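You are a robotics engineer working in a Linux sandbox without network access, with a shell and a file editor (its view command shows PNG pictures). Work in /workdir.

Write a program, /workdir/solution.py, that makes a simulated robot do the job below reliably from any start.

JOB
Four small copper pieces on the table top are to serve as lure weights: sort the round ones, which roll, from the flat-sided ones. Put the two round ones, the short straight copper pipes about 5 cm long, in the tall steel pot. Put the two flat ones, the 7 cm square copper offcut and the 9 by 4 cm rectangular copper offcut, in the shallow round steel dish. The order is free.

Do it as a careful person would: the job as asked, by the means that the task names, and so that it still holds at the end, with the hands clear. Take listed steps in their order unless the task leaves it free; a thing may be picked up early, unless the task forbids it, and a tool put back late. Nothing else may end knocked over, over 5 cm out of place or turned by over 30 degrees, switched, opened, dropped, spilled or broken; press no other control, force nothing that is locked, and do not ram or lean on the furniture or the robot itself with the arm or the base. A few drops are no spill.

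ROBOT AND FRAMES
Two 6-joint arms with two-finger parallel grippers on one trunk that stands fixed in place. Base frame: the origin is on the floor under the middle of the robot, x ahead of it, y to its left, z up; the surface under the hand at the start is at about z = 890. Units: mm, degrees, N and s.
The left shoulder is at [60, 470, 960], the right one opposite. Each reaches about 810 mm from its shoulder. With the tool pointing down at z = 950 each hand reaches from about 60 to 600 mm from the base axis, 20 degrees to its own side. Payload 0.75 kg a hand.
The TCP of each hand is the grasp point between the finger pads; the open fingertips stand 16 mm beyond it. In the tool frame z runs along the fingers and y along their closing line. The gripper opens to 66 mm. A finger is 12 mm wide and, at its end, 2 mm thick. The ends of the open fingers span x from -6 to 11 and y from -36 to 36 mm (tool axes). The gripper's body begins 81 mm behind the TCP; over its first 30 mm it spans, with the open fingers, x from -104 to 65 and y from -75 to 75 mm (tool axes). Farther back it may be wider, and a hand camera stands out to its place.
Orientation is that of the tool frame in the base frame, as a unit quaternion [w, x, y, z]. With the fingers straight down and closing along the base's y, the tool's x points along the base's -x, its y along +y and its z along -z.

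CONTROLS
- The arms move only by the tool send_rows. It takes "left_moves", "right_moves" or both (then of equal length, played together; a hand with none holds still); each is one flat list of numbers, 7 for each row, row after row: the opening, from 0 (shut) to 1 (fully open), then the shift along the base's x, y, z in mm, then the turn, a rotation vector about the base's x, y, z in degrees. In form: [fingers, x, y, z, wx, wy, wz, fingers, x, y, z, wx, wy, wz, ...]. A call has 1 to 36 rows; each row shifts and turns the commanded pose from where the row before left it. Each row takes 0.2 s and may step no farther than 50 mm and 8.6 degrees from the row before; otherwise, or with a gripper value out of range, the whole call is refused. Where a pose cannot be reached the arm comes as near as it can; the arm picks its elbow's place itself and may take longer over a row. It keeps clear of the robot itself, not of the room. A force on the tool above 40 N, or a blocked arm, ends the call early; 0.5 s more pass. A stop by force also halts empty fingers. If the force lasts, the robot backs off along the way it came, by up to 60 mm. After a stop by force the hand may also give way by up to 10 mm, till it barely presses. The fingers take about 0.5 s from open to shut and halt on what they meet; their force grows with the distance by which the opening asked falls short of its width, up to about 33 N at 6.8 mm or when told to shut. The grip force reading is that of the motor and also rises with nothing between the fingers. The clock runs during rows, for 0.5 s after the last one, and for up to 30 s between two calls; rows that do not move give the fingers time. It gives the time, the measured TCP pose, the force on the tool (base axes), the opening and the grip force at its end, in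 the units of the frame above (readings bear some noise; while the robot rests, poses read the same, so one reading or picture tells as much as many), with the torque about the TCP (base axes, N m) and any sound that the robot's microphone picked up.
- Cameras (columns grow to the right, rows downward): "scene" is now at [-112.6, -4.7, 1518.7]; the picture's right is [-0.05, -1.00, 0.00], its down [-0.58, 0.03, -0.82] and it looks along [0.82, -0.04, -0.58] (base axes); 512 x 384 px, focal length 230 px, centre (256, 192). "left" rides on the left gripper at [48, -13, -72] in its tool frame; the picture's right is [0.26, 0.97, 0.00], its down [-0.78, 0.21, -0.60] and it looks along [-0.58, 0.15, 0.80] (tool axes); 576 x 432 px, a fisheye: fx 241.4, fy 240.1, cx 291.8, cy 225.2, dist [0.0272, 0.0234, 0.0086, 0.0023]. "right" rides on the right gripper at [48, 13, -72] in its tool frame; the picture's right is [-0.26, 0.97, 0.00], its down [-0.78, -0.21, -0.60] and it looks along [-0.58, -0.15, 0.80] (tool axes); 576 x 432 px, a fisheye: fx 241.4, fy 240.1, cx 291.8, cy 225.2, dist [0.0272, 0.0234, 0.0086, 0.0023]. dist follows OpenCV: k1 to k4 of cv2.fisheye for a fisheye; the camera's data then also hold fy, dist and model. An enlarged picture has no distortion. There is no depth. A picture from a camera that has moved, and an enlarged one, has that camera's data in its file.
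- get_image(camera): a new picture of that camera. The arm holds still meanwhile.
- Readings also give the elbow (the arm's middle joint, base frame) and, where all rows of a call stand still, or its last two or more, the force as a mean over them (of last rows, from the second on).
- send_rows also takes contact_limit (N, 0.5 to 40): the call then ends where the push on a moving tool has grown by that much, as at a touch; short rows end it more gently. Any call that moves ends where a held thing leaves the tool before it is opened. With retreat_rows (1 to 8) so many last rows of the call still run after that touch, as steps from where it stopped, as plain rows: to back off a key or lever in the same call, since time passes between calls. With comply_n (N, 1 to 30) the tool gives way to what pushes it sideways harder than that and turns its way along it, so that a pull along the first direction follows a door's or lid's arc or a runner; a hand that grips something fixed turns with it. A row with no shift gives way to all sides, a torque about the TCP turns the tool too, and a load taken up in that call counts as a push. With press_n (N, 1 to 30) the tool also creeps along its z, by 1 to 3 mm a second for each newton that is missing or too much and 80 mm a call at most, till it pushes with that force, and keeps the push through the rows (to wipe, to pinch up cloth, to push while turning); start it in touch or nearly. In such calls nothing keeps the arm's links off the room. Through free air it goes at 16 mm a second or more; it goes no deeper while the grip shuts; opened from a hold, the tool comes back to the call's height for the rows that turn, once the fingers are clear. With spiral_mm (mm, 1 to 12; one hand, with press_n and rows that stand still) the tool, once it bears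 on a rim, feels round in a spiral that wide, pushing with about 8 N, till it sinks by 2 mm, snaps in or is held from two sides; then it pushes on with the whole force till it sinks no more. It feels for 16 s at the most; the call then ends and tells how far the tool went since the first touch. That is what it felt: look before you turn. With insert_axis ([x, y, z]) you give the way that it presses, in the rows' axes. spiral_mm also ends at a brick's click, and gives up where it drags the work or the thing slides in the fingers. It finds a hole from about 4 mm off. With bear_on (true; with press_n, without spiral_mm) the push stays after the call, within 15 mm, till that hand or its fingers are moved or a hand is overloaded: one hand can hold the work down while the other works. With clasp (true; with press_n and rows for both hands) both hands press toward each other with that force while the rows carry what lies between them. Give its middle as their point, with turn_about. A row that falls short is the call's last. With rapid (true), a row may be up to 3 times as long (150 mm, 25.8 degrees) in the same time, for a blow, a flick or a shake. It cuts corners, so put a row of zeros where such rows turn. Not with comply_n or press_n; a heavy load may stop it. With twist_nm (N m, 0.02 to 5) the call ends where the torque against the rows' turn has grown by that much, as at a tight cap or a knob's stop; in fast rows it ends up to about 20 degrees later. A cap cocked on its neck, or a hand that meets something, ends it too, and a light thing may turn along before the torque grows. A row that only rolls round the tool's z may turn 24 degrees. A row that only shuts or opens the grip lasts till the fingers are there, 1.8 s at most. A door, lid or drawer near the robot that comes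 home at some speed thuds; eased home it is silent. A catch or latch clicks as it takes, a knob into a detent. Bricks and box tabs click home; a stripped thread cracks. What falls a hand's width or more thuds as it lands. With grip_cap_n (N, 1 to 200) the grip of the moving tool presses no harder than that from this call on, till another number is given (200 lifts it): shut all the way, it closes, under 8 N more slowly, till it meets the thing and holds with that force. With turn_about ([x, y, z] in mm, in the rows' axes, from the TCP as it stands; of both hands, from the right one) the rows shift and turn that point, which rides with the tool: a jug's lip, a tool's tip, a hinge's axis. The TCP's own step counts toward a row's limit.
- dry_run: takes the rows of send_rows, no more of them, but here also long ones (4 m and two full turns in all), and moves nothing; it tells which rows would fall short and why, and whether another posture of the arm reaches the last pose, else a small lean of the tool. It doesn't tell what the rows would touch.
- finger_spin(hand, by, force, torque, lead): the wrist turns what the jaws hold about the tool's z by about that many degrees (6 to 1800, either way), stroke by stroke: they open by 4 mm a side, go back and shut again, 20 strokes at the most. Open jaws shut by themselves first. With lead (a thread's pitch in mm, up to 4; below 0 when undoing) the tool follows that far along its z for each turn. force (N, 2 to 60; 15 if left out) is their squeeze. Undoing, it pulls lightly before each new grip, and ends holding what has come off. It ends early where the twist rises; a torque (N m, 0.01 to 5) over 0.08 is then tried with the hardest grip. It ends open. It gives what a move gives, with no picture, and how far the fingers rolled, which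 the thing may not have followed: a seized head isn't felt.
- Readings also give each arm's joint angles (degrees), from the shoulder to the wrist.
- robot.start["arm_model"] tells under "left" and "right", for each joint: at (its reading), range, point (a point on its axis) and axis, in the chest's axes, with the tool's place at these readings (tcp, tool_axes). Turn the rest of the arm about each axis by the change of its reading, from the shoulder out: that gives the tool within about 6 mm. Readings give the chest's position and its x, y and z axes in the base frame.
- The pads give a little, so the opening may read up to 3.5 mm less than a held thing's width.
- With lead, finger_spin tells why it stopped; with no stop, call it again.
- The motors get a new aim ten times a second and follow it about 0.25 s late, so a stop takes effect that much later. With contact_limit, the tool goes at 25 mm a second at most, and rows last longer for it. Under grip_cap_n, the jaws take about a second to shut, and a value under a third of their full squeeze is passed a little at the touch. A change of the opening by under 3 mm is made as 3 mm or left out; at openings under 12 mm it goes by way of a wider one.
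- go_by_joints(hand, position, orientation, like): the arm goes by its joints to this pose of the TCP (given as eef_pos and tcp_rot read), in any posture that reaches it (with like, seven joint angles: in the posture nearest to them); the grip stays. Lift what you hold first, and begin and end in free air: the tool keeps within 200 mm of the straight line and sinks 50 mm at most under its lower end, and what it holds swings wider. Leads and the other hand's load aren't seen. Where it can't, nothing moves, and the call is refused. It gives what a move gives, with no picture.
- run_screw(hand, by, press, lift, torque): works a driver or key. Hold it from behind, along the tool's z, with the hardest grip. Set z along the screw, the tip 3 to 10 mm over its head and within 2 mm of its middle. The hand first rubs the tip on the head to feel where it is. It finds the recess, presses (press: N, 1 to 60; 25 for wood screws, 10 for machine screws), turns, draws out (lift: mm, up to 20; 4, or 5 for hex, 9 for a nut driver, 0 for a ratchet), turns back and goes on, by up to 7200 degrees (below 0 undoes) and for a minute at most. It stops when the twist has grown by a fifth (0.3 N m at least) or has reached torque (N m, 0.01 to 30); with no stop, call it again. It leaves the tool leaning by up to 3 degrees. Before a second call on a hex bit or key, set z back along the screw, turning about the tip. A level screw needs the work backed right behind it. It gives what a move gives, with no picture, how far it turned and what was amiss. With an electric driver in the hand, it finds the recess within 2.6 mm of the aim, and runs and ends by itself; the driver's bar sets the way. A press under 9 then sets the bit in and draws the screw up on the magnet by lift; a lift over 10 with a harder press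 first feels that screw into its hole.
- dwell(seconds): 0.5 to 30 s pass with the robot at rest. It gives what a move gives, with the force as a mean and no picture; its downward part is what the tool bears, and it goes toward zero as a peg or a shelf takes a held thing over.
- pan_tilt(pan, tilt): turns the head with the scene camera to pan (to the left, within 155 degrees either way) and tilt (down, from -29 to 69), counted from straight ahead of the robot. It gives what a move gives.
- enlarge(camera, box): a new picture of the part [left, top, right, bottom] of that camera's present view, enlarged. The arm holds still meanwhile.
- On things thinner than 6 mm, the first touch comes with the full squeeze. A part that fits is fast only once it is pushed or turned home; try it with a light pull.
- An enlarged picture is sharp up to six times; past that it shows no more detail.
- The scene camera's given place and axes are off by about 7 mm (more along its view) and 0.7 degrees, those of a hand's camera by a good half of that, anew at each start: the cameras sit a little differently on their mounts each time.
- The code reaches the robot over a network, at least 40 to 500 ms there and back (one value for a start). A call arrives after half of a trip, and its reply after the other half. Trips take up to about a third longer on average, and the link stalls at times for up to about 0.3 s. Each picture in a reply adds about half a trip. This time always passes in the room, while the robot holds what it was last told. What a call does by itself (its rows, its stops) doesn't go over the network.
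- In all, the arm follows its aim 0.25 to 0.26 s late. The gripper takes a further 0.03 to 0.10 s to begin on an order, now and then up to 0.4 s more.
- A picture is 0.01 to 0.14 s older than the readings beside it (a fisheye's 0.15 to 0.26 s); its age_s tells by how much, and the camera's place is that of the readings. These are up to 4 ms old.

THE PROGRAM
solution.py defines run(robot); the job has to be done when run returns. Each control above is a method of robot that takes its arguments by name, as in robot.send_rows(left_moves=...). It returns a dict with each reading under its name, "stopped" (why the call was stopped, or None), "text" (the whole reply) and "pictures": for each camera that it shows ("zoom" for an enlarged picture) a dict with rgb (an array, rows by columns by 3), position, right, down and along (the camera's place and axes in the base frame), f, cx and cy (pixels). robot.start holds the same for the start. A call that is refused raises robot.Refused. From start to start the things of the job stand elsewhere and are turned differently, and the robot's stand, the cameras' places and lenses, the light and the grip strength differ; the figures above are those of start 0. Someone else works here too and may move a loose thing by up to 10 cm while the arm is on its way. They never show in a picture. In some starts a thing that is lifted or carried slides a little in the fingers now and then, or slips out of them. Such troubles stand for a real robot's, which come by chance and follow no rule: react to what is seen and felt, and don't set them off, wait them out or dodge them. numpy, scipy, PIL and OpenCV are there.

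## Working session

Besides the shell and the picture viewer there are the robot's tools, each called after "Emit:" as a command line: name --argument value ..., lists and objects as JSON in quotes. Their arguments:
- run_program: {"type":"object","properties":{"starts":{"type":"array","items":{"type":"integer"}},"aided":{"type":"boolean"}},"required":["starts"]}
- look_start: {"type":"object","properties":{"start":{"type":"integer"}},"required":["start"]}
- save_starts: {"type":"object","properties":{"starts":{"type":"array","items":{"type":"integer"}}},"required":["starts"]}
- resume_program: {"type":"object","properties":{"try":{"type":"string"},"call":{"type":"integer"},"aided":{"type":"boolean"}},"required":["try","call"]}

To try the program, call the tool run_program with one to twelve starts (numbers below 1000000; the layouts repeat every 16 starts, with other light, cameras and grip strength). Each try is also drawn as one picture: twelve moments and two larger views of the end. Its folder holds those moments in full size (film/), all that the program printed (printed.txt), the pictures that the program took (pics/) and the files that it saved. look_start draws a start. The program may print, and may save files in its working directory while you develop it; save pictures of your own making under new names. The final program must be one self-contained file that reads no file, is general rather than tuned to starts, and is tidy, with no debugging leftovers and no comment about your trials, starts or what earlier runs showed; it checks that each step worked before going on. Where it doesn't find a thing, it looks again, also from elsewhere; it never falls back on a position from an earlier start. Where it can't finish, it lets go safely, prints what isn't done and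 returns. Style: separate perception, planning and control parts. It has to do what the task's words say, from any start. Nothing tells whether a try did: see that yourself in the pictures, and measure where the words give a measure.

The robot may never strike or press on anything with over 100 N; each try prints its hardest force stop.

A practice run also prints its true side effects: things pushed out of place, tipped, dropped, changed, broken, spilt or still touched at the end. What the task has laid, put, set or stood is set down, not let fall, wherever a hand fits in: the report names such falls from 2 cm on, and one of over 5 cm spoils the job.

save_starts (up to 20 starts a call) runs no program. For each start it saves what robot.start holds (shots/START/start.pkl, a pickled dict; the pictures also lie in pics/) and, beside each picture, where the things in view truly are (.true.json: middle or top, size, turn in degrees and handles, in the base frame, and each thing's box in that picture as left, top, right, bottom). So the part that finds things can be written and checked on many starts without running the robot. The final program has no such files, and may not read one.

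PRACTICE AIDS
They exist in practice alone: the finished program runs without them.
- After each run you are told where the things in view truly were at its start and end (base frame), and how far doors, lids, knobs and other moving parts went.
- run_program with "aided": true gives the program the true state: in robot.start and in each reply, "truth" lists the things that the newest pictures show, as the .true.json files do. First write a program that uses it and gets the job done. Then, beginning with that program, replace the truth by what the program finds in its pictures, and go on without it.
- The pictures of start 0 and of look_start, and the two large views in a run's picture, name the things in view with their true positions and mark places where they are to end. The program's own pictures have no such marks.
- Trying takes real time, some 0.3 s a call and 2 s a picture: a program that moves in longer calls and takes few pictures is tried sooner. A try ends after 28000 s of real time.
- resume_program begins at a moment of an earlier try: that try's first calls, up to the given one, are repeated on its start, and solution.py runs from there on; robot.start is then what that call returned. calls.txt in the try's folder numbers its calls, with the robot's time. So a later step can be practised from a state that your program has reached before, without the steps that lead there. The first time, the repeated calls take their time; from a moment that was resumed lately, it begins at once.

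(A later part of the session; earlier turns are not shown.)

View /workdir/dev/m2.png

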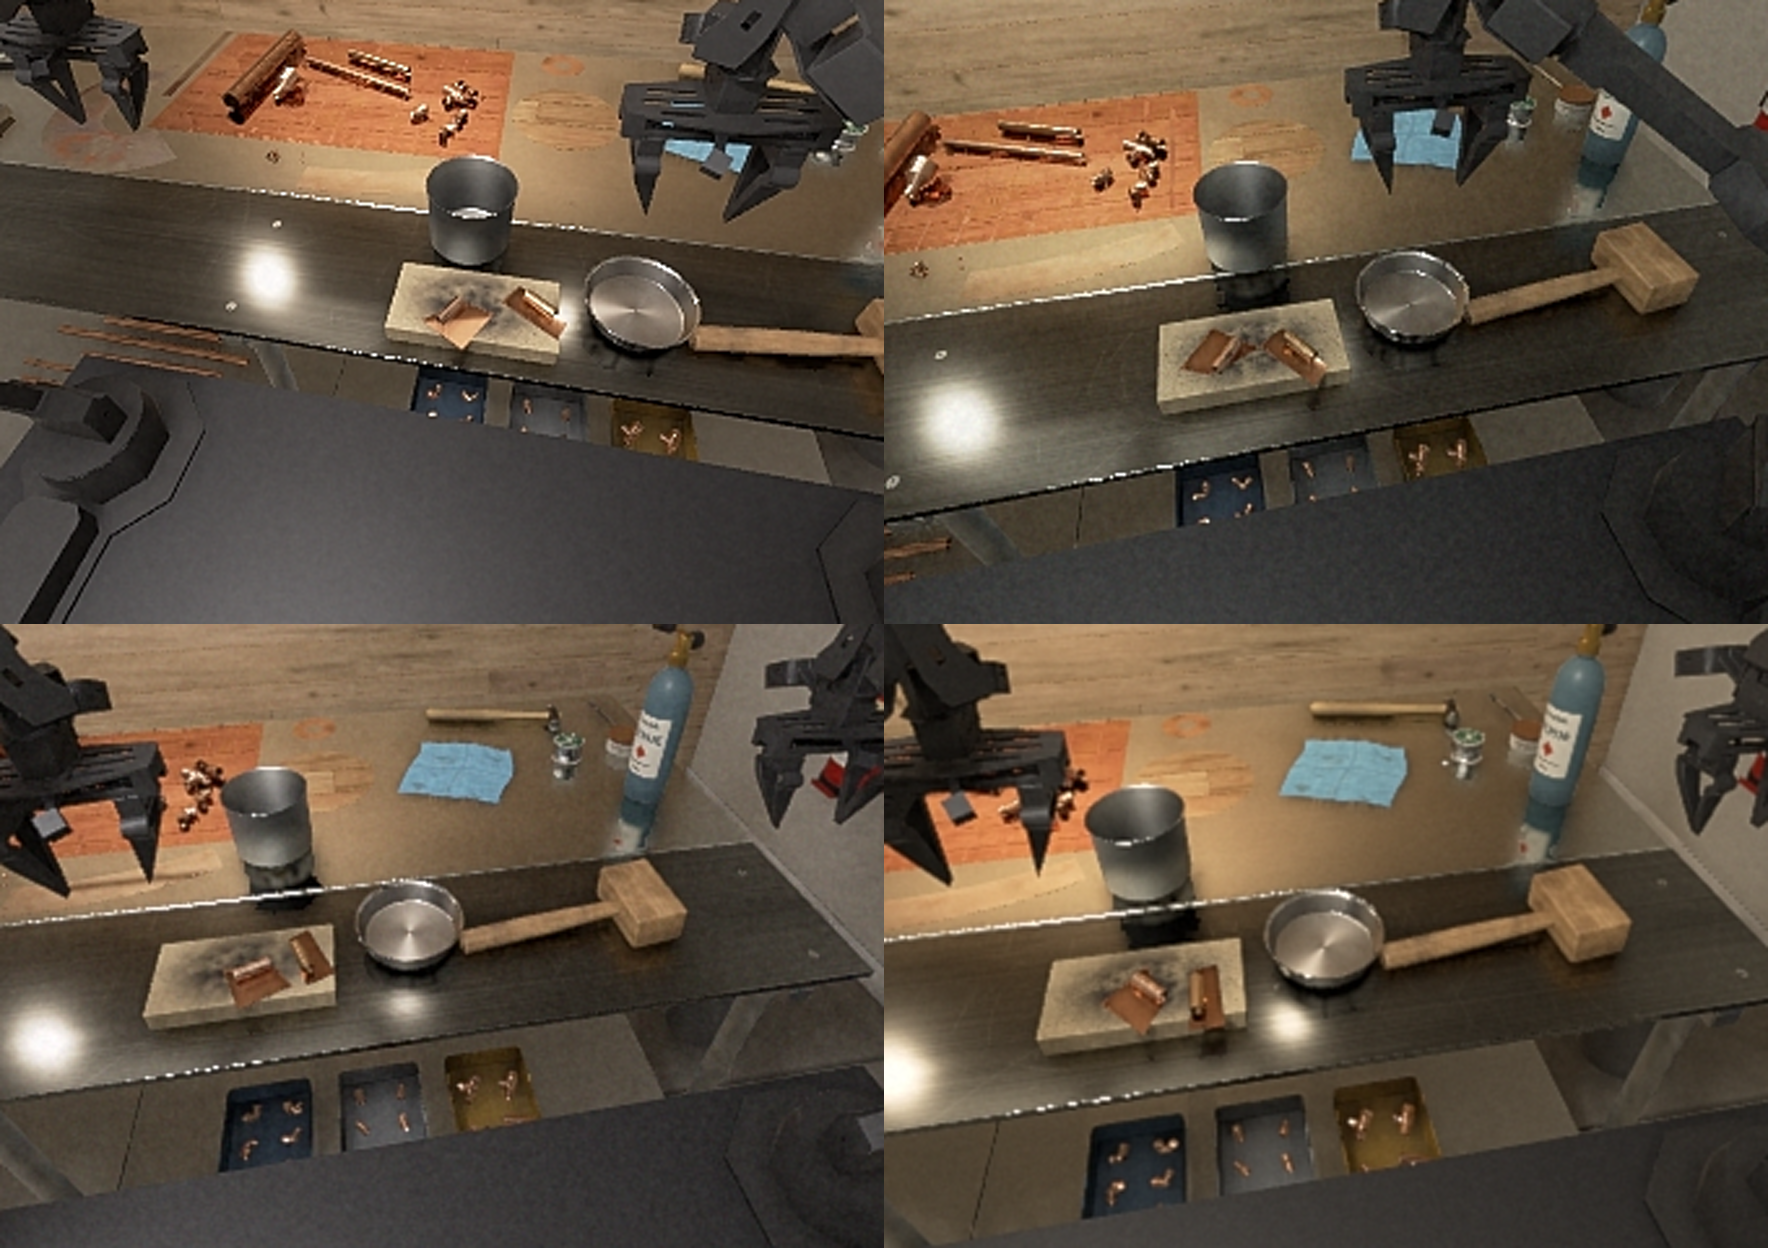

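View /workdir/dev/m3.png

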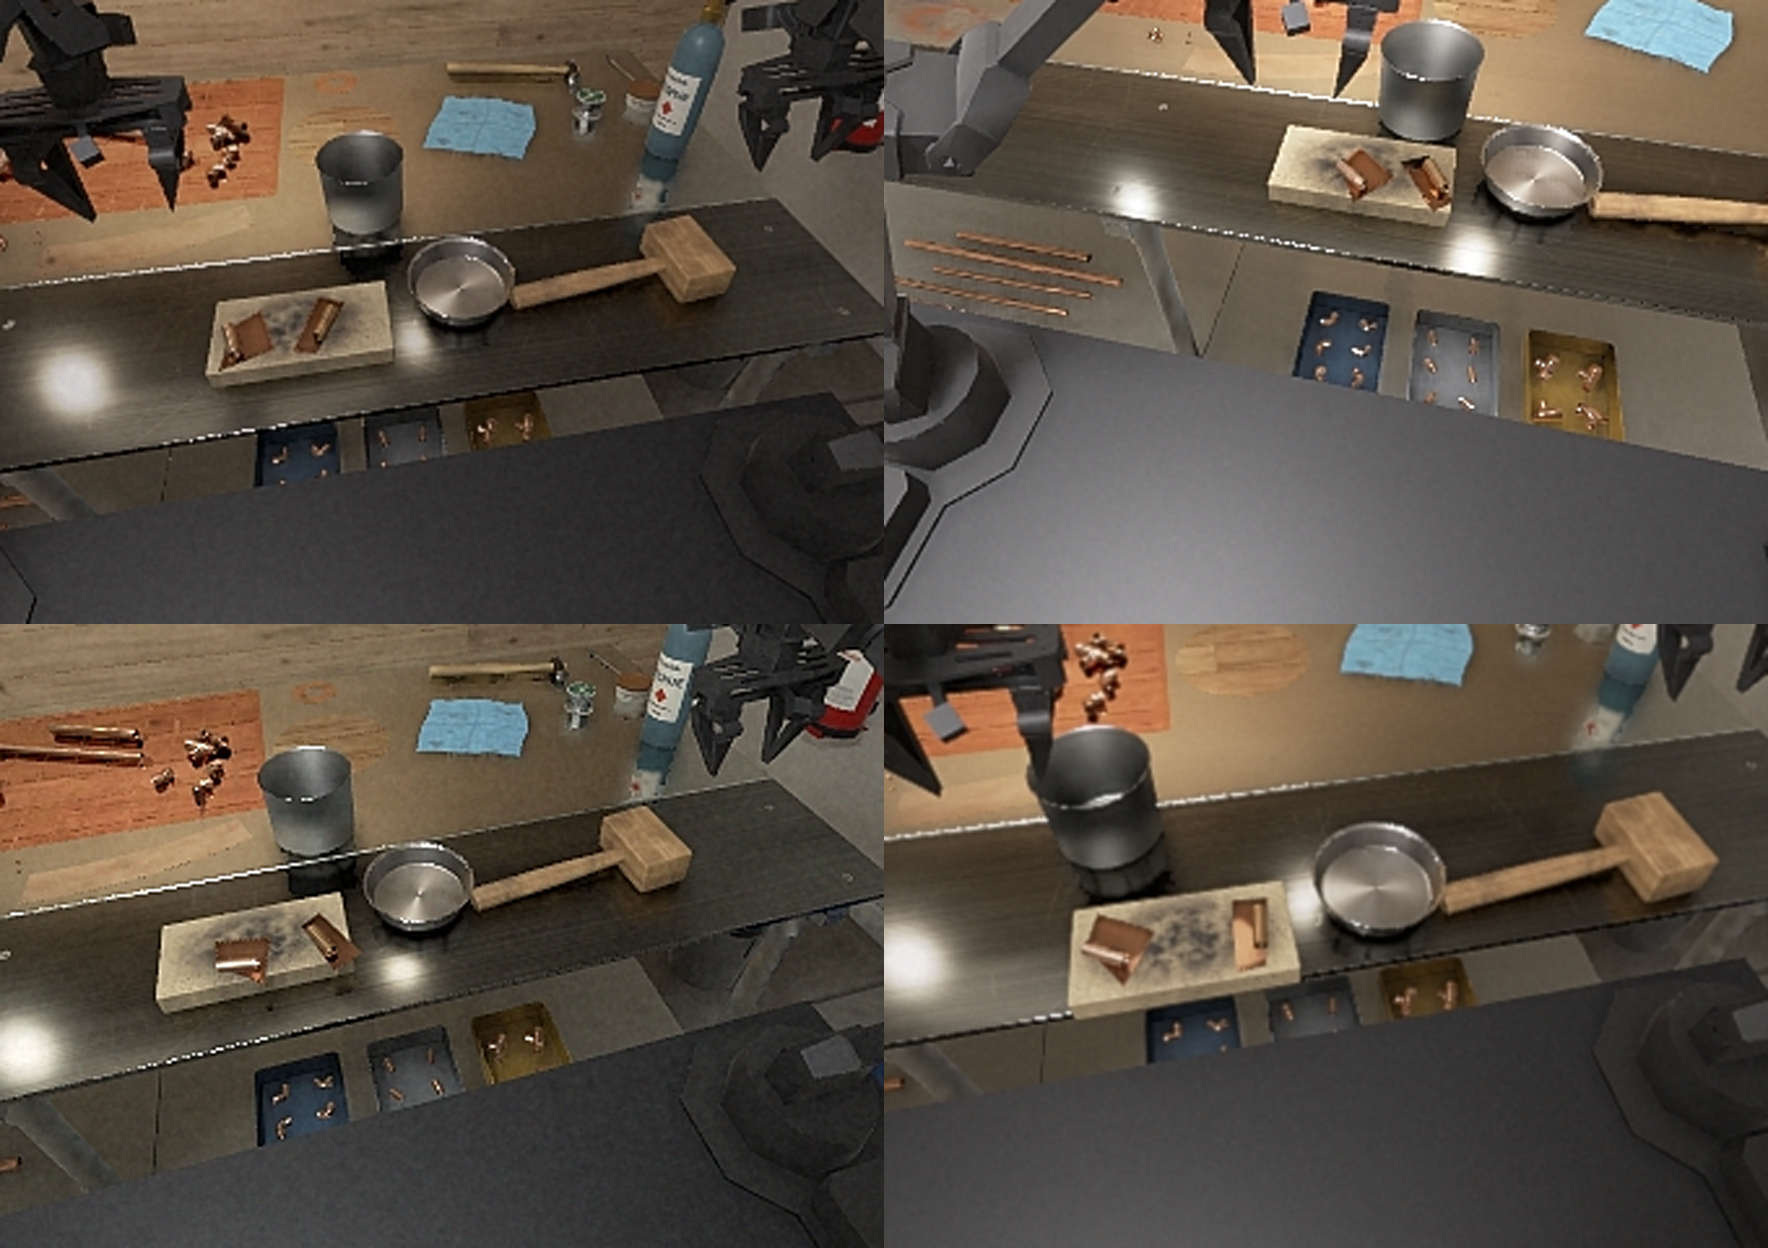

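```bash
cd /workdir; python3 -c "
import json,pickle
for i in range(3,16):
    T={}
    for c in ['scene','left','right']:
        for t in json.load(open(f'shots/{i}/pics/000_{c}.true.json'))['things']:
            T[(t['name'],str(t.get('centre',t.get('top'))))]=t
    s=pickle.load(open(f'shots/{i}/start.pkl','rb'))
    P=s['pictures']
    print('---',i,s['left_eef_pos'],s['right_eef_pos'],s['head pan, tilt'],P['scene']['position'],P['scene']['f'],P['left']['f'])
    for k in sorted(T):
        t=T[k]
        if 'size' not in t: print(t); continue
        if k[0] not in('dish','wooden mallet'):print('  ',k[0][:12].ljust(12),[int(v) for v in t['centre']],[int(v) for v in t['size']],t['yaw'])
"
```

```text
--- 3 [300.6, 469.6, 1187.5] [305.3, -180.8, 1191.9] [-26.5, 53.6] [-136.9  -34.9 1490.9] 195.3 241.4
   copper offcu [312, 72, 922] [70, 70, 1] -19.0
   copper offcu [335, -82, 922] [90, 40, 1] -156.0
   firebrick    [340, -12, 906] [229, 114, 32] -90.0
{'name': 'first bend of the curved copper strip', 'centre': [553.0, 372.0, 890.0], 'moves': 'turns', 'axis': [1.0, 0.03, 0.0], 'pivot': [553.0, 350.0, 890.0], 'now': 0.0, 'shut_open': [0.0, 70.0]}
{'name': 'second bend of the curved copper strip', 'centre': [554.0, 327.0, 890.0], 'moves': 'turns', 'axis': [1.0, 0.09, 0.0], 'pivot': [555.0, 304.0, 890.0], 'now': 0.0, 'shut_open': [0.0, 70.0]}
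   short copper [302, 73, 930] [15, 15, 45] -19.0
   short copper [341, -90, 930] [15, 15, 46] 114.0
   steel parts  [380, -232, 911] [150, 146, 42] -90.0
   steel quench [538, -54, 948] [138, 135, 115] 24.0
{'name': 'third bend of the curved copper strip', 'centre': [558.0, 281.0, 890.0], 'moves': 'turns', 'axis': [0.99, 0.14, 0.0], 'pivot': [561.0, 259.0, 890.0], 'now': 0.0, 'shut_open': [0.0, 70.0]}
--- 4 [301.2, 187.7, 1192.4] [300.6, -470.4, 1158.4] [13.3, 41.5] [-119.4   20.8 1508.8] 196.3 241.4
   copper offcu [314, 129, 922] [70, 70, 1] 32.0
   copper offcu [345, 21, 922] [90, 40, 1] -101.0
{'name': 'fifth bend of the curved copper strip', 'centre': [586.0, 348.0, 890.0], 'moves': 'turns', 'axis': [-0.97, -0.26, 0.0], 'pivot': [579.0, 370.0, 890.0], 'now': 0.0, 'shut_open': [0.0, 70.0]}
   firebrick    [340, 102, 906] [229, 114, 32] -90.0
   propane torc [655, -457, 1071] [75, 165, 362] -160.0
{'name': 'red igniter button', 'centre': [653.0, -452.0, 1233.0], 'moves': 'slides', 'axis': [-0.12, 0.32, -0.94], 'now': -0.0, 'shut_open': [0.0, 4.0], 'box': [369, 457, 381, 468]}
   short copper [307, 122, 930] [15, 15, 45] 32.0
   short copper [355, 21, 930] [15, 15, 46] 169.0
{'name': 'sixth bend of the curved copper strip', 'centre': [600.0, 305.0, 890.0], 'moves': 'turns', 'axis': [-0.95, -0.31, 0.0], 'pivot': [593.0, 326.0, 890.0], 'now': 0.0, 'shut_open': [0.0, 70.0]}
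   steel parts  [380, -118, 911] [150, 146, 42] -90.0
   steel quench [608, 151, 948] [138, 135, 115] 82.0
{'name': 'torch gas valve', 'centre': [679.0, -525.0, 1181.0], 'handles': [[679.0, -526.0, 1181.0]], 'moves': 'turns', 'axis': [0.34, -0.94, 0.0], 'pivot': [674.0, -511.0, 1181.0], 'now': 0.0, 'shut_open': [0.0, 180.0], 'box': [312, 425, 330, 445]}
--- 5 [264.1, 120.5, 1191.7] [259.8, -130.1, 1192.0] [2.9, 53.0] [-128.     4.1 1491.7] 216.6 241.4
   copper offcu [332, -17, 922] [90, 40, 1] 14.0
   copper offcu [337, 85, 922] [70, 70, 1] -121.0
   firebrick    [326, 40, 906] [229, 114, 32] -90.0
   short copper [327, -8, 930] [15, 15, 46] -76.0
   short copper [340, 95, 930] [15, 15, 45] -121.0
   steel parts  [366, -180, 911] [150, 146, 42] -90.0
   steel quench [514, 76, 948] [138, 135, 115] -87.0
--- 6 [300.5, 470.6, 1192.3] [263.2, -122.2, 1191.9] [2.9, 51.7] [-126.6    4.1 1493.5] 238.2 241.4
   copper offcu [275, -37, 922] [90, 40, 1] -72.0
   copper offcu [293, 71, 922] [70, 70, 1] -149.0
   firebrick    [309, 40, 906] [229, 114, 32] -90.0
{'name': 'first bend of the curved copper strip', 'centre': [553.0, 372.0, 890.0], 'moves': 'turns', 'axis': [1.0, 0.03, 0.0], 'pivot': [553.0, 350.0, 890.0], 'now': 0.0, 'shut_open': [0.0, 70.0]}
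{'name': 'second bend of the curved copper strip', 'centre': [554.0, 327.0, 890.0], 'moves': 'turns', 'axis': [1.0, 0.09, 0.0], 'pivot': [555.0, 304.0, 890.0], 'now': 0.0, 'shut_open': [0.0, 70.0]}
   short copper [284, -32, 930] [15, 15, 46] -162.0
   short copper [300, 78, 930] [15, 15, 45] -149.0
   steel parts  [349, -180, 911] [150, 146, 42] -90.0
   steel quench [505, 8, 948] [138, 135, 115] 153.0
{'name': 'third bend of the curved copper strip', 'centre': [558.0, 281.0, 890.0], 'moves': 'turns', 'axis': [0.99, 0.14, 0.0], 'pivot': [561.0, 259.0, 890.0], 'now': 0.0, 'shut_open': [0.0, 70.0]}
--- 7 [301.1, 470.4, 1186.2] [263.3, -121.8, 1191.0] [-4.2, 54.5] [-129.8   -5.6 1489.7] 199.4 241.4
   copper offcu [284, -56, 922] [90, 40, 1] -2.0
   copper offcu [329, 102, 922] [70, 70, 1] -116.0
   firebrick    [308, 40, 906] [229, 114, 32] -90.0
{'name': 'first bend of the curved copper strip', 'centre': [553.0, 372.0, 890.0], 'moves': 'turns', 'axis': [1.0, 0.03, 0.0], 'pivot': [553.0, 350.0, 890.0], 'now': 0.0, 'shut_open': [0.0, 70.0], 'box': [531, 184, 547, 199]}
{'name': 'second bend of the curved copper strip', 'centre': [554.0, 327.0, 890.0], 'moves': 'turns', 'axis': [1.0, 0.09, 0.0], 'pivot': [555.0, 304.0, 890.0], 'now': 0.0, 'shut_open': [0.0, 70.0]}
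   short copper [282, -46, 930] [15, 15, 46] -92.0
   short copper [331, 112, 930] [15, 15, 45] -116.0
   steel parts  [348, -180, 911] [150, 146, 42] -90.0
   steel quench [521, -95, 948] [138, 135, 115] -96.0
{'name': 'third bend of the curved copper strip', 'centre': [558.0, 281.0, 890.0], 'moves': 'turns', 'axis': [0.99, 0.14, 0.0], 'pivot': [561.0, 259.0, 890.0], 'now': 0.0, 'shut_open': [0.0, 70.0]}
--- 8 [300.6, 469.6, 1189.5] [251.0, -146.2, 1192.1] [10.3, 45.3] [-121.6   15.5 1502.9] 198.4 241.4
   copper offcu [278, 61, 922] [70, 70, 1] -120.0
   copper offcu [302, -43, 922] [90, 40, 1] -125.0
   firebrick    [303, 40, 906] [229, 114, 32] -90.0
{'name': 'first bend of the curved copper strip', 'centre': [553.0, 372.0, 890.0], 'moves': 'turns', 'axis': [1.0, 0.03, 0.0], 'pivot': [553.0, 350.0, 890.0], 'now': 0.0, 'shut_open': [0.0, 70.0]}
{'name': 'second bend of the curved copper strip', 'centre': [554.0, 327.0, 890.0], 'moves': 'turns', 'axis': [1.0, 0.09, 0.0], 'pivot': [555.0, 304.0, 890.0], 'now': 0.0, 'shut_open': [0.0, 70.0]}
   short copper [281, 71, 930] [15, 15, 45] -120.0
   short copper [312, -47, 930] [15, 15, 46] 145.0
   steel parts  [343, -180, 911] [150, 146, 42] -90.0
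   steel quench [456, 68, 948] [138, 135, 115] -10.0
{'name': 'third bend of the curved copper strip', 'centre': [558.0, 281.0, 890.0], 'moves': 'turns', 'axis': [0.99, 0.14, 0.0], 'pivot': [561.0, 259.0, 890.0], 'now': 0.0, 'shut_open': [0.0, 70.0]}
--- 9 [300.6, 469.5, 1189.9] [296.8, -193.7, 1192.8] [-11.2, 40.7] [-118.   -17.7 1510. ] 220.7 241.4
   copper offcu [312, -63, 922] [90, 40, 1] -143.0
   copper offcu [328, 29, 922] [70, 70, 1] 52.0
   firebrick    [340, -11, 906] [229, 114, 32] -90.0
{'name': 'first bend of the curved copper strip', 'centre': [553.0, 372.0, 890.0], 'moves': 'turns', 'axis': [1.0, 0.03, 0.0], 'pivot': [553.0, 350.0, 890.0], 'now': 0.0, 'shut_open': [0.0, 70.0], 'box': [526, 171, 549, 200]}
{'name': 'second bend of the curved copper strip', 'centre': [554.0, 327.0, 890.0], 'moves': 'turns', 'axis': [1.0, 0.09, 0.0], 'pivot': [555.0, 304.0, 890.0], 'now': 0.0, 'shut_open': [0.0, 70.0], 'box': [515, 174, 536, 200]}
   short copper [320, -70, 930] [15, 15, 46] 127.0
   short copper [324, 20, 930] [15, 15, 45] 52.0
   steel parts  [380, -231, 911] [150, 146, 42] -90.0
   steel quench [556, -24, 948] [138, 135, 115] -55.0
{'name': 'third bend of the curved copper strip', 'centre': [558.0, 281.0, 890.0], 'moves': 'turns', 'axis': [0.99, 0.14, 0.0], 'pivot': [561.0, 259.0, 890.0], 'now': 0.0, 'shut_open': [0.0, 70.0], 'box': [502, 178, 522, 204]}
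--- 10 [283.1, 213.7, 1192.6] [300.5, -469.7, 1158.4] [-8.0, 39.0] [-115.9  -12.7 1512.6] 220.1 241.4
   copper offcu [368, 142, 922] [70, 70, 1] -159.0
   copper offcu [394, 77, 922] [90, 40, 1] 21.0
   firebrick    [390, 159, 906] [229, 114, 32] -90.0
   propane torc [705, -507, 1071] [75, 165, 362] -160.0
{'name': 'red igniter button', 'centre': [703.0, -502.0, 1233.0], 'moves': 'slides', 'axis': [-0.12, 0.32, -0.94], 'now': -0.0, 'shut_open': [0.0, 4.0], 'box': [367, 474, 378, 484]}
   short copper [377, 147, 930] [15, 15, 45] -159.0
   short copper [388, 86, 930] [15, 15, 46] -69.0
   steel parts  [430, -61, 911] [150, 146, 42] -90.0
   steel quench [678, 140, 948] [138, 135, 115] -178.0
{'name': 'torch gas valve', 'centre': [729.0, -575.0, 1181.0], 'handles': [[729.0, -576.0, 1181.0]], 'moves': 'turns', 'axis': [0.34, -0.94, 0.0], 'pivot': [724.0, -561.0, 1181.0], 'now': 0.0, 'shut_open': [0.0, 180.0], 'box': [318, 440, 334, 459]}
--- 11 [303.4, 184.1, 1192.3] [300.8, -470.5, 1158.5] [-9.2, 37.6] [-115.2  -14.9 1515. ] 244.4 241.4
   copper offcu [362, 48, 922] [90, 40, 1] 0.0
   copper offcu [369, 118, 922] [70, 70, 1] 135.0
   firebrick    [390, 118, 906] [229, 114, 32] -90.0
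   propane torc [705, -507, 1071] [75, 165, 362] -160.0
{'name': 'red igniter button', 'centre': [703.0, -502.0, 1233.0], 'moves': 'slides', 'axis': [-0.12, 0.32, -0.94], 'now': -0.0, 'shut_open': [0.0, 4.0], 'box': [321, 466, 331, 470]}
   short copper [360, 58, 930] [15, 15, 46] -90.0
   short copper [378, 112, 930] [15, 15, 45] 135.0
   steel parts  [430, -102, 911] [150, 146, 42] -90.0
   steel quench [630, 130, 948] [138, 135, 115] 92.0
{'name': 'torch gas valve', 'centre': [729.0, -575.0, 1181.0], 'handles': [[729.0, -576.0, 1181.0]], 'moves': 'turns', 'axis': [0.34, -0.94, 0.0], 'pivot': [724.0, -561.0, 1181.0], 'now': 0.0, 'shut_open': [0.0, 180.0], 'box': [272, 432, 287, 450]}
--- 12 [294.0, 197.6, 1192.4] [300.9, -470.2, 1158.1] [-9.5, 42.5] [-118.9  -14.8 1507.1] 208.7 241.4
   copper offcu [328, 165, 922] [70, 70, 1] -72.0
   copper offcu [333, 67, 922] [90, 40, 1] 155.0
   curved coppe [564, 336, 890] [56, 69, 1] -90.0
{'name': 'fifth bend of the curved copper strip', 'centre': [586.0, 248.0, 890.0], 'moves': 'turns', 'axis': [-0.97, -0.26, 0.0], 'pivot': [579.0, 270.0, 890.0], 'now': 0.0, 'shut_open': [0.0, 70.0]}
   firebrick    [340, 88, 906] [229, 114, 32] -90.0
{'name': 'fourth bend of the curved copper strip', 'centre': [574.0, 292.0, 890.0], 'moves': 'turns', 'axis': [-0.98, -0.2, 0.0], 'pivot': [569.0, 314.0, 890.0], 'now': 0.0, 'shut_open': [0.0, 70.0]}
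   propane torc [655, -557, 1071] [75, 165, 362] -160.0
   short copper [323, 174, 930] [15, 15, 45] -72.0
   short copper [331, 57, 930] [15, 15, 46] 65.0
{'name': 'sixth bend of the curved copper strip', 'centre': [600.0, 205.0, 890.0], 'moves': 'turns', 'axis': [-0.95, -0.31, 0.0], 'pivot': [593.0, 226.0, 890.0], 'now': 0.0, 'shut_open': [0.0, 70.0], 'box': [585, 210, 593, 226]}
   steel parts  [380, -132, 911] [150, 146, 42] -90.0
   steel quench [587, -11, 948] [138, 135, 115] 50.0
{'name': 'third bend of the curved copper strip', 'centre': [558.0, 381.0, 890.0], 'moves': 'turns', 'axis': [0.99, 0.14, 0.0], 'pivot': [561.0, 359.0, 890.0], 'now': 0.0, 'shut_open': [0.0, 70.0]}
{'name': 'torch gas valve', 'centre': [679.0, -625.0, 1181.0], 'handles': [[679.0, -626.0, 1181.0]], 'moves': 'turns', 'axis': [0.34, -0.94, 0.0], 'pivot': [674.0, -611.0, 1181.0], 'now': 0.0, 'shut_open': [0.0, 180.0], 'box': [244, 420, 261, 439]}
--- 13 [265.3, 117.8, 1190.9] [300.4, -470.1, 1158.8] [12.1, 50.0] [-126.6   17.3 1495.8] 234.4 241.4
   copper offcu [422, 83, 922] [70, 70, 1] -41.0
   copper offcu [426, -9, 922] [90, 40, 1] -151.0
   firebrick    [440, 75, 906] [229, 114, 32] -90.0
   short copper [413, 87, 930] [15, 15, 45] -41.0
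   short copper [433, -17, 930] [15, 15, 46] 119.0
   steel parts  [480, -145, 911] [150, 146, 42] -90.0
   steel quench [594, 13, 948] [138, 135, 115] 179.0
--- 14 [300.4, 469.9, 1157.9] [300.1, -469.8, 1158.4] [-15.6, 41.3] [-120.1  -24.2 1509. ] 230.1 241.4
   copper offcu [361, 93, 922] [70, 70, 1] -9.0
   copper offcu [368, -16, 922] [90, 40, 1] 25.0
{'name': 'first bend of the curved copper strip', 'centre': [603.0, 372.0, 890.0], 'moves': 'turns', 'axis': [1.0, 0.03, 0.0], 'pivot': [603.0, 350.0, 890.0], 'now': 0.0, 'shut_open': [0.0, 70.0]}
{'name': 'second bend of the curved copper strip', 'centre': [604.0, 327.0, 890.0], 'moves': 'turns', 'axis': [1.0, 0.09, 0.0], 'pivot': [605.0, 304.0, 890.0], 'now': 0.0, 'shut_open': [0.0, 70.0]}
   short copper [351, 92, 930] [15, 15, 45] -9.0
   short copper [362, -8, 930] [15, 15, 46] -65.0
   steel parts  [430, -148, 911] [150, 146, 42] -90.0
   steel quench [623, -25, 948] [138, 135, 115] 73.0
{'name': 'third bend of the curved copper strip', 'centre': [608.0, 281.0, 890.0], 'moves': 'turns', 'axis': [0.99, 0.14, 0.0], 'pivot': [611.0, 259.0, 890.0], 'now': 0.0, 'shut_open': [0.0, 70.0]}
--- 15 [252.5, 144.8, 1192.2] [300.6, -469.8, 1158.6] [-10.8, 48.3] [-124.5  -15.8 1498.3] 248.7 241.4
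   copper offcu [260, -30, 922] [90, 40, 1] 175.0
   copper offcu [268, 115, 922] [70, 70, 1] -28.0
   curved coppe [564, 236, 890] [56, 69, 1] -90.0
{'name': 'fifth bend of the curved copper strip', 'centre': [586.0, 148.0, 890.0], 'moves': 'turns', 'axis': [-0.97, -0.26, 0.0], 'pivot': [579.0, 170.0, 890.0], 'now': 0.0, 'shut_open': [0.0, 70.0], 'box': [576, 183, 582, 189]}
   firebrick    [268, 40, 906] [229, 114, 32] -90.0
{'name': 'fourth bend of the curved copper strip', 'centre': [574.0, 192.0, 890.0], 'moves': 'turns', 'axis': [-0.98, -0.2, 0.0], 'pivot': [569.0, 214.0, 890.0], 'now': 0.0, 'shut_open': [0.0, 70.0], 'box': [580, 184, 592, 198]}
   propane torc [655, -657, 1071] [75, 165, 362] -160.0
   short copper [258, 118, 930] [15, 15, 45] -28.0
   short copper [261, -40, 930] [15, 15, 46] 85.0
   steel parts  [308, -180, 911] [150, 146, 42] -90.0
   steel quench [465, 123, 948] [138, 135, 115] -99.0
```

```bash
cd /workdir; cat > solution.py <<'EOF'
import numpy as np, os, pickle, time
from scipy.spatial.transform import Rotation as Rot
def brief(r):
    print({k:(v if k not in('pictures',) else {c:{a:(b if a!='rgb' else b.shape) for a,b in p.items()} for c,p in v.items()}) for k,v in r.items() if k not in ('truth','arm_model')})
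def run(robot):
    print(os.getcwd(), os.listdir('.'), os.path.exists('/workdir/dev'))
    print([a for a in dir(robot) if not a.startswith('_')])
    r=robot.enlarge(camera='scene',box=[120,130,230,240]); brief(r)
    r=robot.enlarge(camera='scene',box=[190,225,275,289]); brief(r)
    r=robot.enlarge(camera='left',box=[120,100,320,250]); brief(r)
    r=robot.send_rows(left_moves=[1,0,0,0,0,0,22]*4); brief(r)
    r=robot.enlarge(camera='scene',box=[120,130,230,240])
    r=robot.dry_run(left_moves=[1,500,0,-200,0,0,0]); brief(r)
    r=robot.send_rows(left_moves=[0,0,0,0,0,0,-22]*4); print(r['text'])
    r=robot.get_image(camera='left'); print(r['text'])
    r=robot.enlarge(camera='scene',box=[120,130,230,240])
    r=robot.pan_tilt(pan=0,tilt=50); brief(r)
    r=robot.dwell(seconds=1); print(r['text'])
EOF
```

```text
(no output)
```

Emit:
run_program --starts '[0]' --aided true

```text
start 0: the program ran to its end; ended at 8 s after 11 calls; force stops 0; side effects: none; picture: runs/002_start0/film.png
truly, at the start (base frame, mm): short copper pipe middle [413.0, 125.0, 930.0], turned -162.0 degrees; steel quench pot middle [614.0, -32.0, 948.0], turned -146.0 degrees; short copper pipe middle [363.0, 8.0, 930.0], turned 77.0 degrees; copper offcut middle [363.0, 18.0, 922.0], turned 167.0 degrees; dish top [430.0, -176.0, 904.0], turned -90.0 degrees; copper offcut middle [404.0, 120.0, 922.0], turned -162.0 degrees; firebrick middle [390.0, 44.0, 906.0], turned -90.0 degrees; steel parts dish middle [430.0, -176.0, 911.0], turned -90.0 degrees
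truly, at the end (base frame, mm): short copper pipe middle [413.0, 125.0, 930.0], turned -162.0 degrees; steel quench pot middle [614.0, -32.0, 948.0], turned -146.0 degrees; short copper pipe middle [363.0, 8.0, 930.0], turned 77.0 degrees; copper offcut middle [363.0, 18.0, 922.0], turned 167.0 degrees; dish top [430.0, -176.0, 904.0], turned -90.0 degrees; copper offcut middle [404.0, 120.0, 922.0], turned -162.0 degrees; firebrick middle [390.0, 44.0, 906.0], turned -90.0 degrees; steel parts dish middle [430.0, -176.0, 911.0], turned -90.0 degrees
0], [0.0, 0.0, 1.0]]
head pan, tilt: [-2.8, 35.3]
taken
{'stopped': None, 'text': 'time_s: 6.5\nleft_eef_pos: [253.3, 141.0, 1192.8]\nleft_tcp_rot: [-0.001, -0.002, 1.0, 0.004]\nleft_contact_force: [2.2, -4.6, 6.8]\nleft_wrist_torque: [0.27, 0.05, 0.09]\nleft_gripper_width: 0.0\nleft_grasp_force: 25.5\nleft_joint angles: [59.6, 13.0, 0.0, 46.2, -0.1, 121.3, 59.7]\nleft_elbow: [123.1, 362.0, 1238.9]\nright_eef_pos: [263.0, -122.9, 1191.4]\nright_tcp_rot: [-0.004, -0.001, 1.0, -0.005]\nright_contact_force: [-0.3, 1.5, 1.5]\nright_wrist_torque: [-0.02, -0.02, -0.02]\nright_gripper_width: 65.9\nright_grasp_force: 0.0\nright_joint angles: [59.7, 19.5, 0.0, 36.4, 0.0, 124.9, 59.6]\nright_elbow: [139.1, -334.9, 1223.1]\nchest position: [0.1, 0.1, 959.9]\nchest axes: [[1.0, 0.0, 0.0], [0.0, 1.0, 0.0], [0.0, 0.0, 1.0]]\nhead pan, tilt: [0.0, 49.9]', 'time_s': 6.5, 'left_eef_pos': [253.3, 141.0, 1192.8], 'left_tcp_rot': [-0.001, -0.002, 1.0, 0.004], 'left_contact_force': [2.2, -4.6, 6.8], 'left_wrist_torque': [0.27, 0.05, 0.09], 'left_gripper_width': 0.0, 'left_grasp_force': 25.5, 'left_joint angles': [59.6, 13.0, 0.0, 46.2, -0.1, 121.3, 59.7], 'left_elbow': [123.1, 362.0, 1238.9], 'right_eef_pos': [263.0, -122.9, 1191.4], 'right_tcp_rot':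 [-0.004, -0.001, 1.0, -0.005], 'right_contact_force': [-0.3, 1.5, 1.5], 'right_wrist_torque': [-0.02, -0.02, -0.02], 'right_gripper_width': 65.9, 'right_grasp_force': 0.0, 'right_joint angles': [59.7, 19.5, 0.0, 36.4, 0.0, 124.9, 59.6], 'right_elbow': [139.1, -334.9, 1223.1], 'chest position': [0.1, 0.1, 959.9], 'chest axes': [[1.0, 0.0, 0.0], [0.0, 1.0, 0.0], [0.0, 0.0, 1.0]], 'head pan, tilt': [0.0, 49.9], 'pictures': {}}
time_s: 8.2
left_eef_pos: [253.3, 141.1, 1192.7]
left_tcp_rot: [-0.001, -0.002, 1.0, 0.004]
left_contact_force: [1.0, -3.9, 5.7]
left_mean force: [1.56, -4.47, 5.59]
left_wrist_torque: [0.25, 0.05, 0.09]
left_gripper_width: 0.0
left_grasp_force: 25.8
left_joint angles: [59.6, 13.0, 0.0, 46.2, -0.1, 121.3, 59.7]
left_elbow: [123.1, 362.0, 1238.9]
right_eef_pos: [263.0, -123.0, 1191.4]
right_tcp_rot: [-0.004, -0.001, 1.0, -0.005]
right_contact_force: [-0.2, 0.7, 1.0]
right_mean force: [0.14, 1.14, 0.96]
right_wrist_torque: [-0.04, 0.01, -0.05]
right_gripper_width: 65.9
right_grasp_force: 0.1
right_joint angles: [59.7, 19.5, 0.0, 36.4, 0.0, 124.9, 59.6]
right_elbow: [139.1, -334.9, 1223.1]
chest position: [0.1, 0.1, 959.9]
chest axes: [[1.0, 0.0, 0.0], [0.0, 1.0, 0.0], [0.0, 0.0, 1.0]]
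head pan, tilt: [0.0, 49.9]
```

```bash
cd /workdir; ls runs/002_start0 runs/002_start0/pics runs/002_start0/film; cat runs/002_start0/calls.txt; head -c 300 runs/002_start0/printed.txt; echo; grep -o "'pictures.*" runs/002_start0/printed.txt | cut -c1-900; grep -o "'text': '[^']*'" runs/002_start0/printed.txt | cut -c1-500; cat runs/002_start0/pics/*zoom*.json | head -c 1500
```

```text
runs/002_start0:
calls.txt
film
film.png
pics
printed.txt
solution.py

runs/002_start0/film:
00_0s.png
01_0s.png
02_0s.png
03_6s.png
04_6s.png
05_6s.png
06_6s.png
07_6s.png
08_6s.png
09_8s.png
10_8s.png
11_8s.png

runs/002_start0/pics:
000_left.json
000_left.png
000_right.json
000_right.png
000_scene.json
000_scene.png
001_zoom.json
001_zoom.png
002_zoom.json
002_zoom.png
003_zoom.json
003_zoom.png
005_zoom.json
005_zoom.png
008_left.json
008_left.png
009_zoom.json
009_zoom.png
1 0.1 s enlarge
2 0.5 s enlarge
3 0.8 s enlarge
4 2.4 s send_rows
5 2.6 s enlarge
6 2.9 s dry_run
7 4.4 s send_rows
8 4.6 s get_image
9 5.0 s enlarge
10 6.5 s pan_tilt
11 8.2 s dwell
/workdir/runs/002_start0 ['.link', 'solution.py', 'printed.txt', 'pics'] True
['Refused', 'start']
{'stopped': None, 'text': '3.49 times; it has an f, cx and cy of its own', '3.49 times; it has an f, cx and cy of its own': '', 'pictures': {'zoom': {'position': array([-112.6,   -4.7, 1518.7]), 'right
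'pictures': {'zoom': {'position': array([-112.6,   -4.7, 1518.7]), 'right': array([-0.0493, -0.9988,  0.    ]), 'down': array([-0.577 ,  0.0285, -0.8162]), 'along': array([ 0.8152, -0.0402, -0.5777]), 'f': 802.1, 'cx': 538.8, 'cy': 216.4, 'age_s': 0.037, 'rgb': (384, 512, 3)}}}
'pictures': {'zoom': {'position': array([-112.6,   -4.7, 1518.7]), 'right': array([-0.0493, -0.9988,  0.    ]), 'down': array([-0.577 ,  0.0285, -0.8162]), 'along': array([ 0.8152, -0.0402, -0.5777]), 'f': 1378.6, 'cx': 397.0, 'cy': -198.0, 'age_s': 0.03, 'rgb': (384, 512, 3)}}}
'pictures': {'zoom': {'position': array([ 204.8,  128.3, 1266.3]), 'right': array([-0.2537,  0.9672,  0.0101]), 'down': array([0.7799, 0.1984, 0.5935]), 'along': array([ 0.5721,  0.1585, -0.8047]), 'f': 549.1, 'cx': 505.5, 'cy': 439.7, 'age_s': 0.246, 'rgb': (576, 576, 3)}}}
'pictures': {}}
'pictures': {}}
'pictures': {}}
'text': '3.49 times; it has an f, cx and cy of its own'
'text': '6.00 times; it has an f, cx and cy of its own'
'text': '2.27 times; it has an f, cx and cy of its own'
'text': 'left hand would fall short: row 1 (row 1: joint 5 at its end (1 is at the shoulder); short by 367.0 mm and 0.0 degrees; no clear posture reaches the last pose from here)'
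'text': 'time_s: 6.5\nleft_eef_pos: [253.3, 141.0, 1192.8]\nleft_tcp_rot: [-0.001, -0.002, 1.0, 0.004]\nleft_contact_force: [2.2, -4.6, 6.8]\nleft_wrist_torque: [0.27, 0.05, 0.09]\nleft_gripper_width: 0.0\nleft_grasp_force: 25.5\nleft_joint angles: [59.6, 13.0, 0.0, 46.2, -0.1, 121.3, 59.7]\nleft_elbow: [123.1, 362.0, 1238.9]\nright_eef_pos: [263.0, -122.9, 1191.4]\nright_tcp_rot: [-0.004, -0.001, 1.0, -0.005]\nright_contact_force: [-0.3, 1.5, 1.5]\nright_wrist_torque: [-0.02, -0.02, -0.02]\nrig
{"position": [-112.6, -4.7, 1518.7], "right": [-0.0493, -0.9988, 0.0], "down": [-0.577, 0.0285, -0.8162], "along": [0.8152, -0.0402, -0.5777], "f": 802.1, "cx": 538.8, "cy": 216.4, "age_s": 0.037}{"position": [-112.6, -4.7, 1518.7], "right": [-0.0493, -0.9988, 0.0], "down": [-0.577, 0.0285, -0.8162], "along": [0.8152, -0.0402, -0.5777], "f": 1378.6, "cx": 397.0, "cy": -198.0, "age_s": 0.03}{"position": [204.8, 128.3, 1266.3], "right": [-0.2537, 0.9672, 0.0101], "down": [0.7799, 0.1984, 0.5935], "along": [0.5721, 0.1585, -0.8047], "f": 549.1, "cx": 505.5, "cy": 439.7, "age_s": 0.246}{"position": [-112.6, -4.7, 1518.7], "right": [-0.0493, -0.9988, 0.0], "down": [-0.577, 0.0285, -0.8162], "along": [0.8152, -0.0402, -0.5777], "f": 802.1, "cx": 538.8, "cy": 216.4, "age_s": 0.054}{"position": [-112.6, -4.7, 1518.7], "right": [-0.0493, -0.9988, 0.0], "down": [-0.577, 0.0285, -0.8162], "along": [0.8152, -0.0402, -0.5777], "f": 802.1, "cx": 538.8, "cy": 216.4, "age_s": 0.038}
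```

```bash
cd /workdir; cat > dev/mont.py <<'EOF'
import sys,cv2,numpy as np
def mont(files,out,cols=3,w=None):
    ims=[cv2.imread(f) if isinstance(f,str) else f for f in files]
    if w: ims=[cv2.resize(i,(w,int(i.shape[0]*w/i.shape[1])),interpolation=cv2.INTER_AREA if w<i.shape[1] else cv2.INTER_CUBIC) for i in ims]
    H=max(i.shape[0] for i in ims);W=max(i.shape[1] for i in ims)
    rows=(len(ims)+cols-1)//cols
    M=np.zeros((rows*H,cols*W,3),np.uint8)
    for k,i in enumerate(ims):
        M[k//cols*H:k//cols*H+i.shape[0],k%cols*W:k%cols*W+i.shape[1]]=i
    cv2.imwrite(out,M)
if __name__=='__main__':
    mont(sys.argv[4:],sys.argv[1],int(sys.argv[2]),int(sys.argv[3]) or None)
EOF
P=runs/002_start0/pics; python3 dev/mont.py dev/a.png 3 0 $P/001_zoom.png $P/005_zoom.png $P/009_zoom.png $P/002_zoom.png $P/003_zoom.png $P/008_left.png
```

```text
(no output)
```

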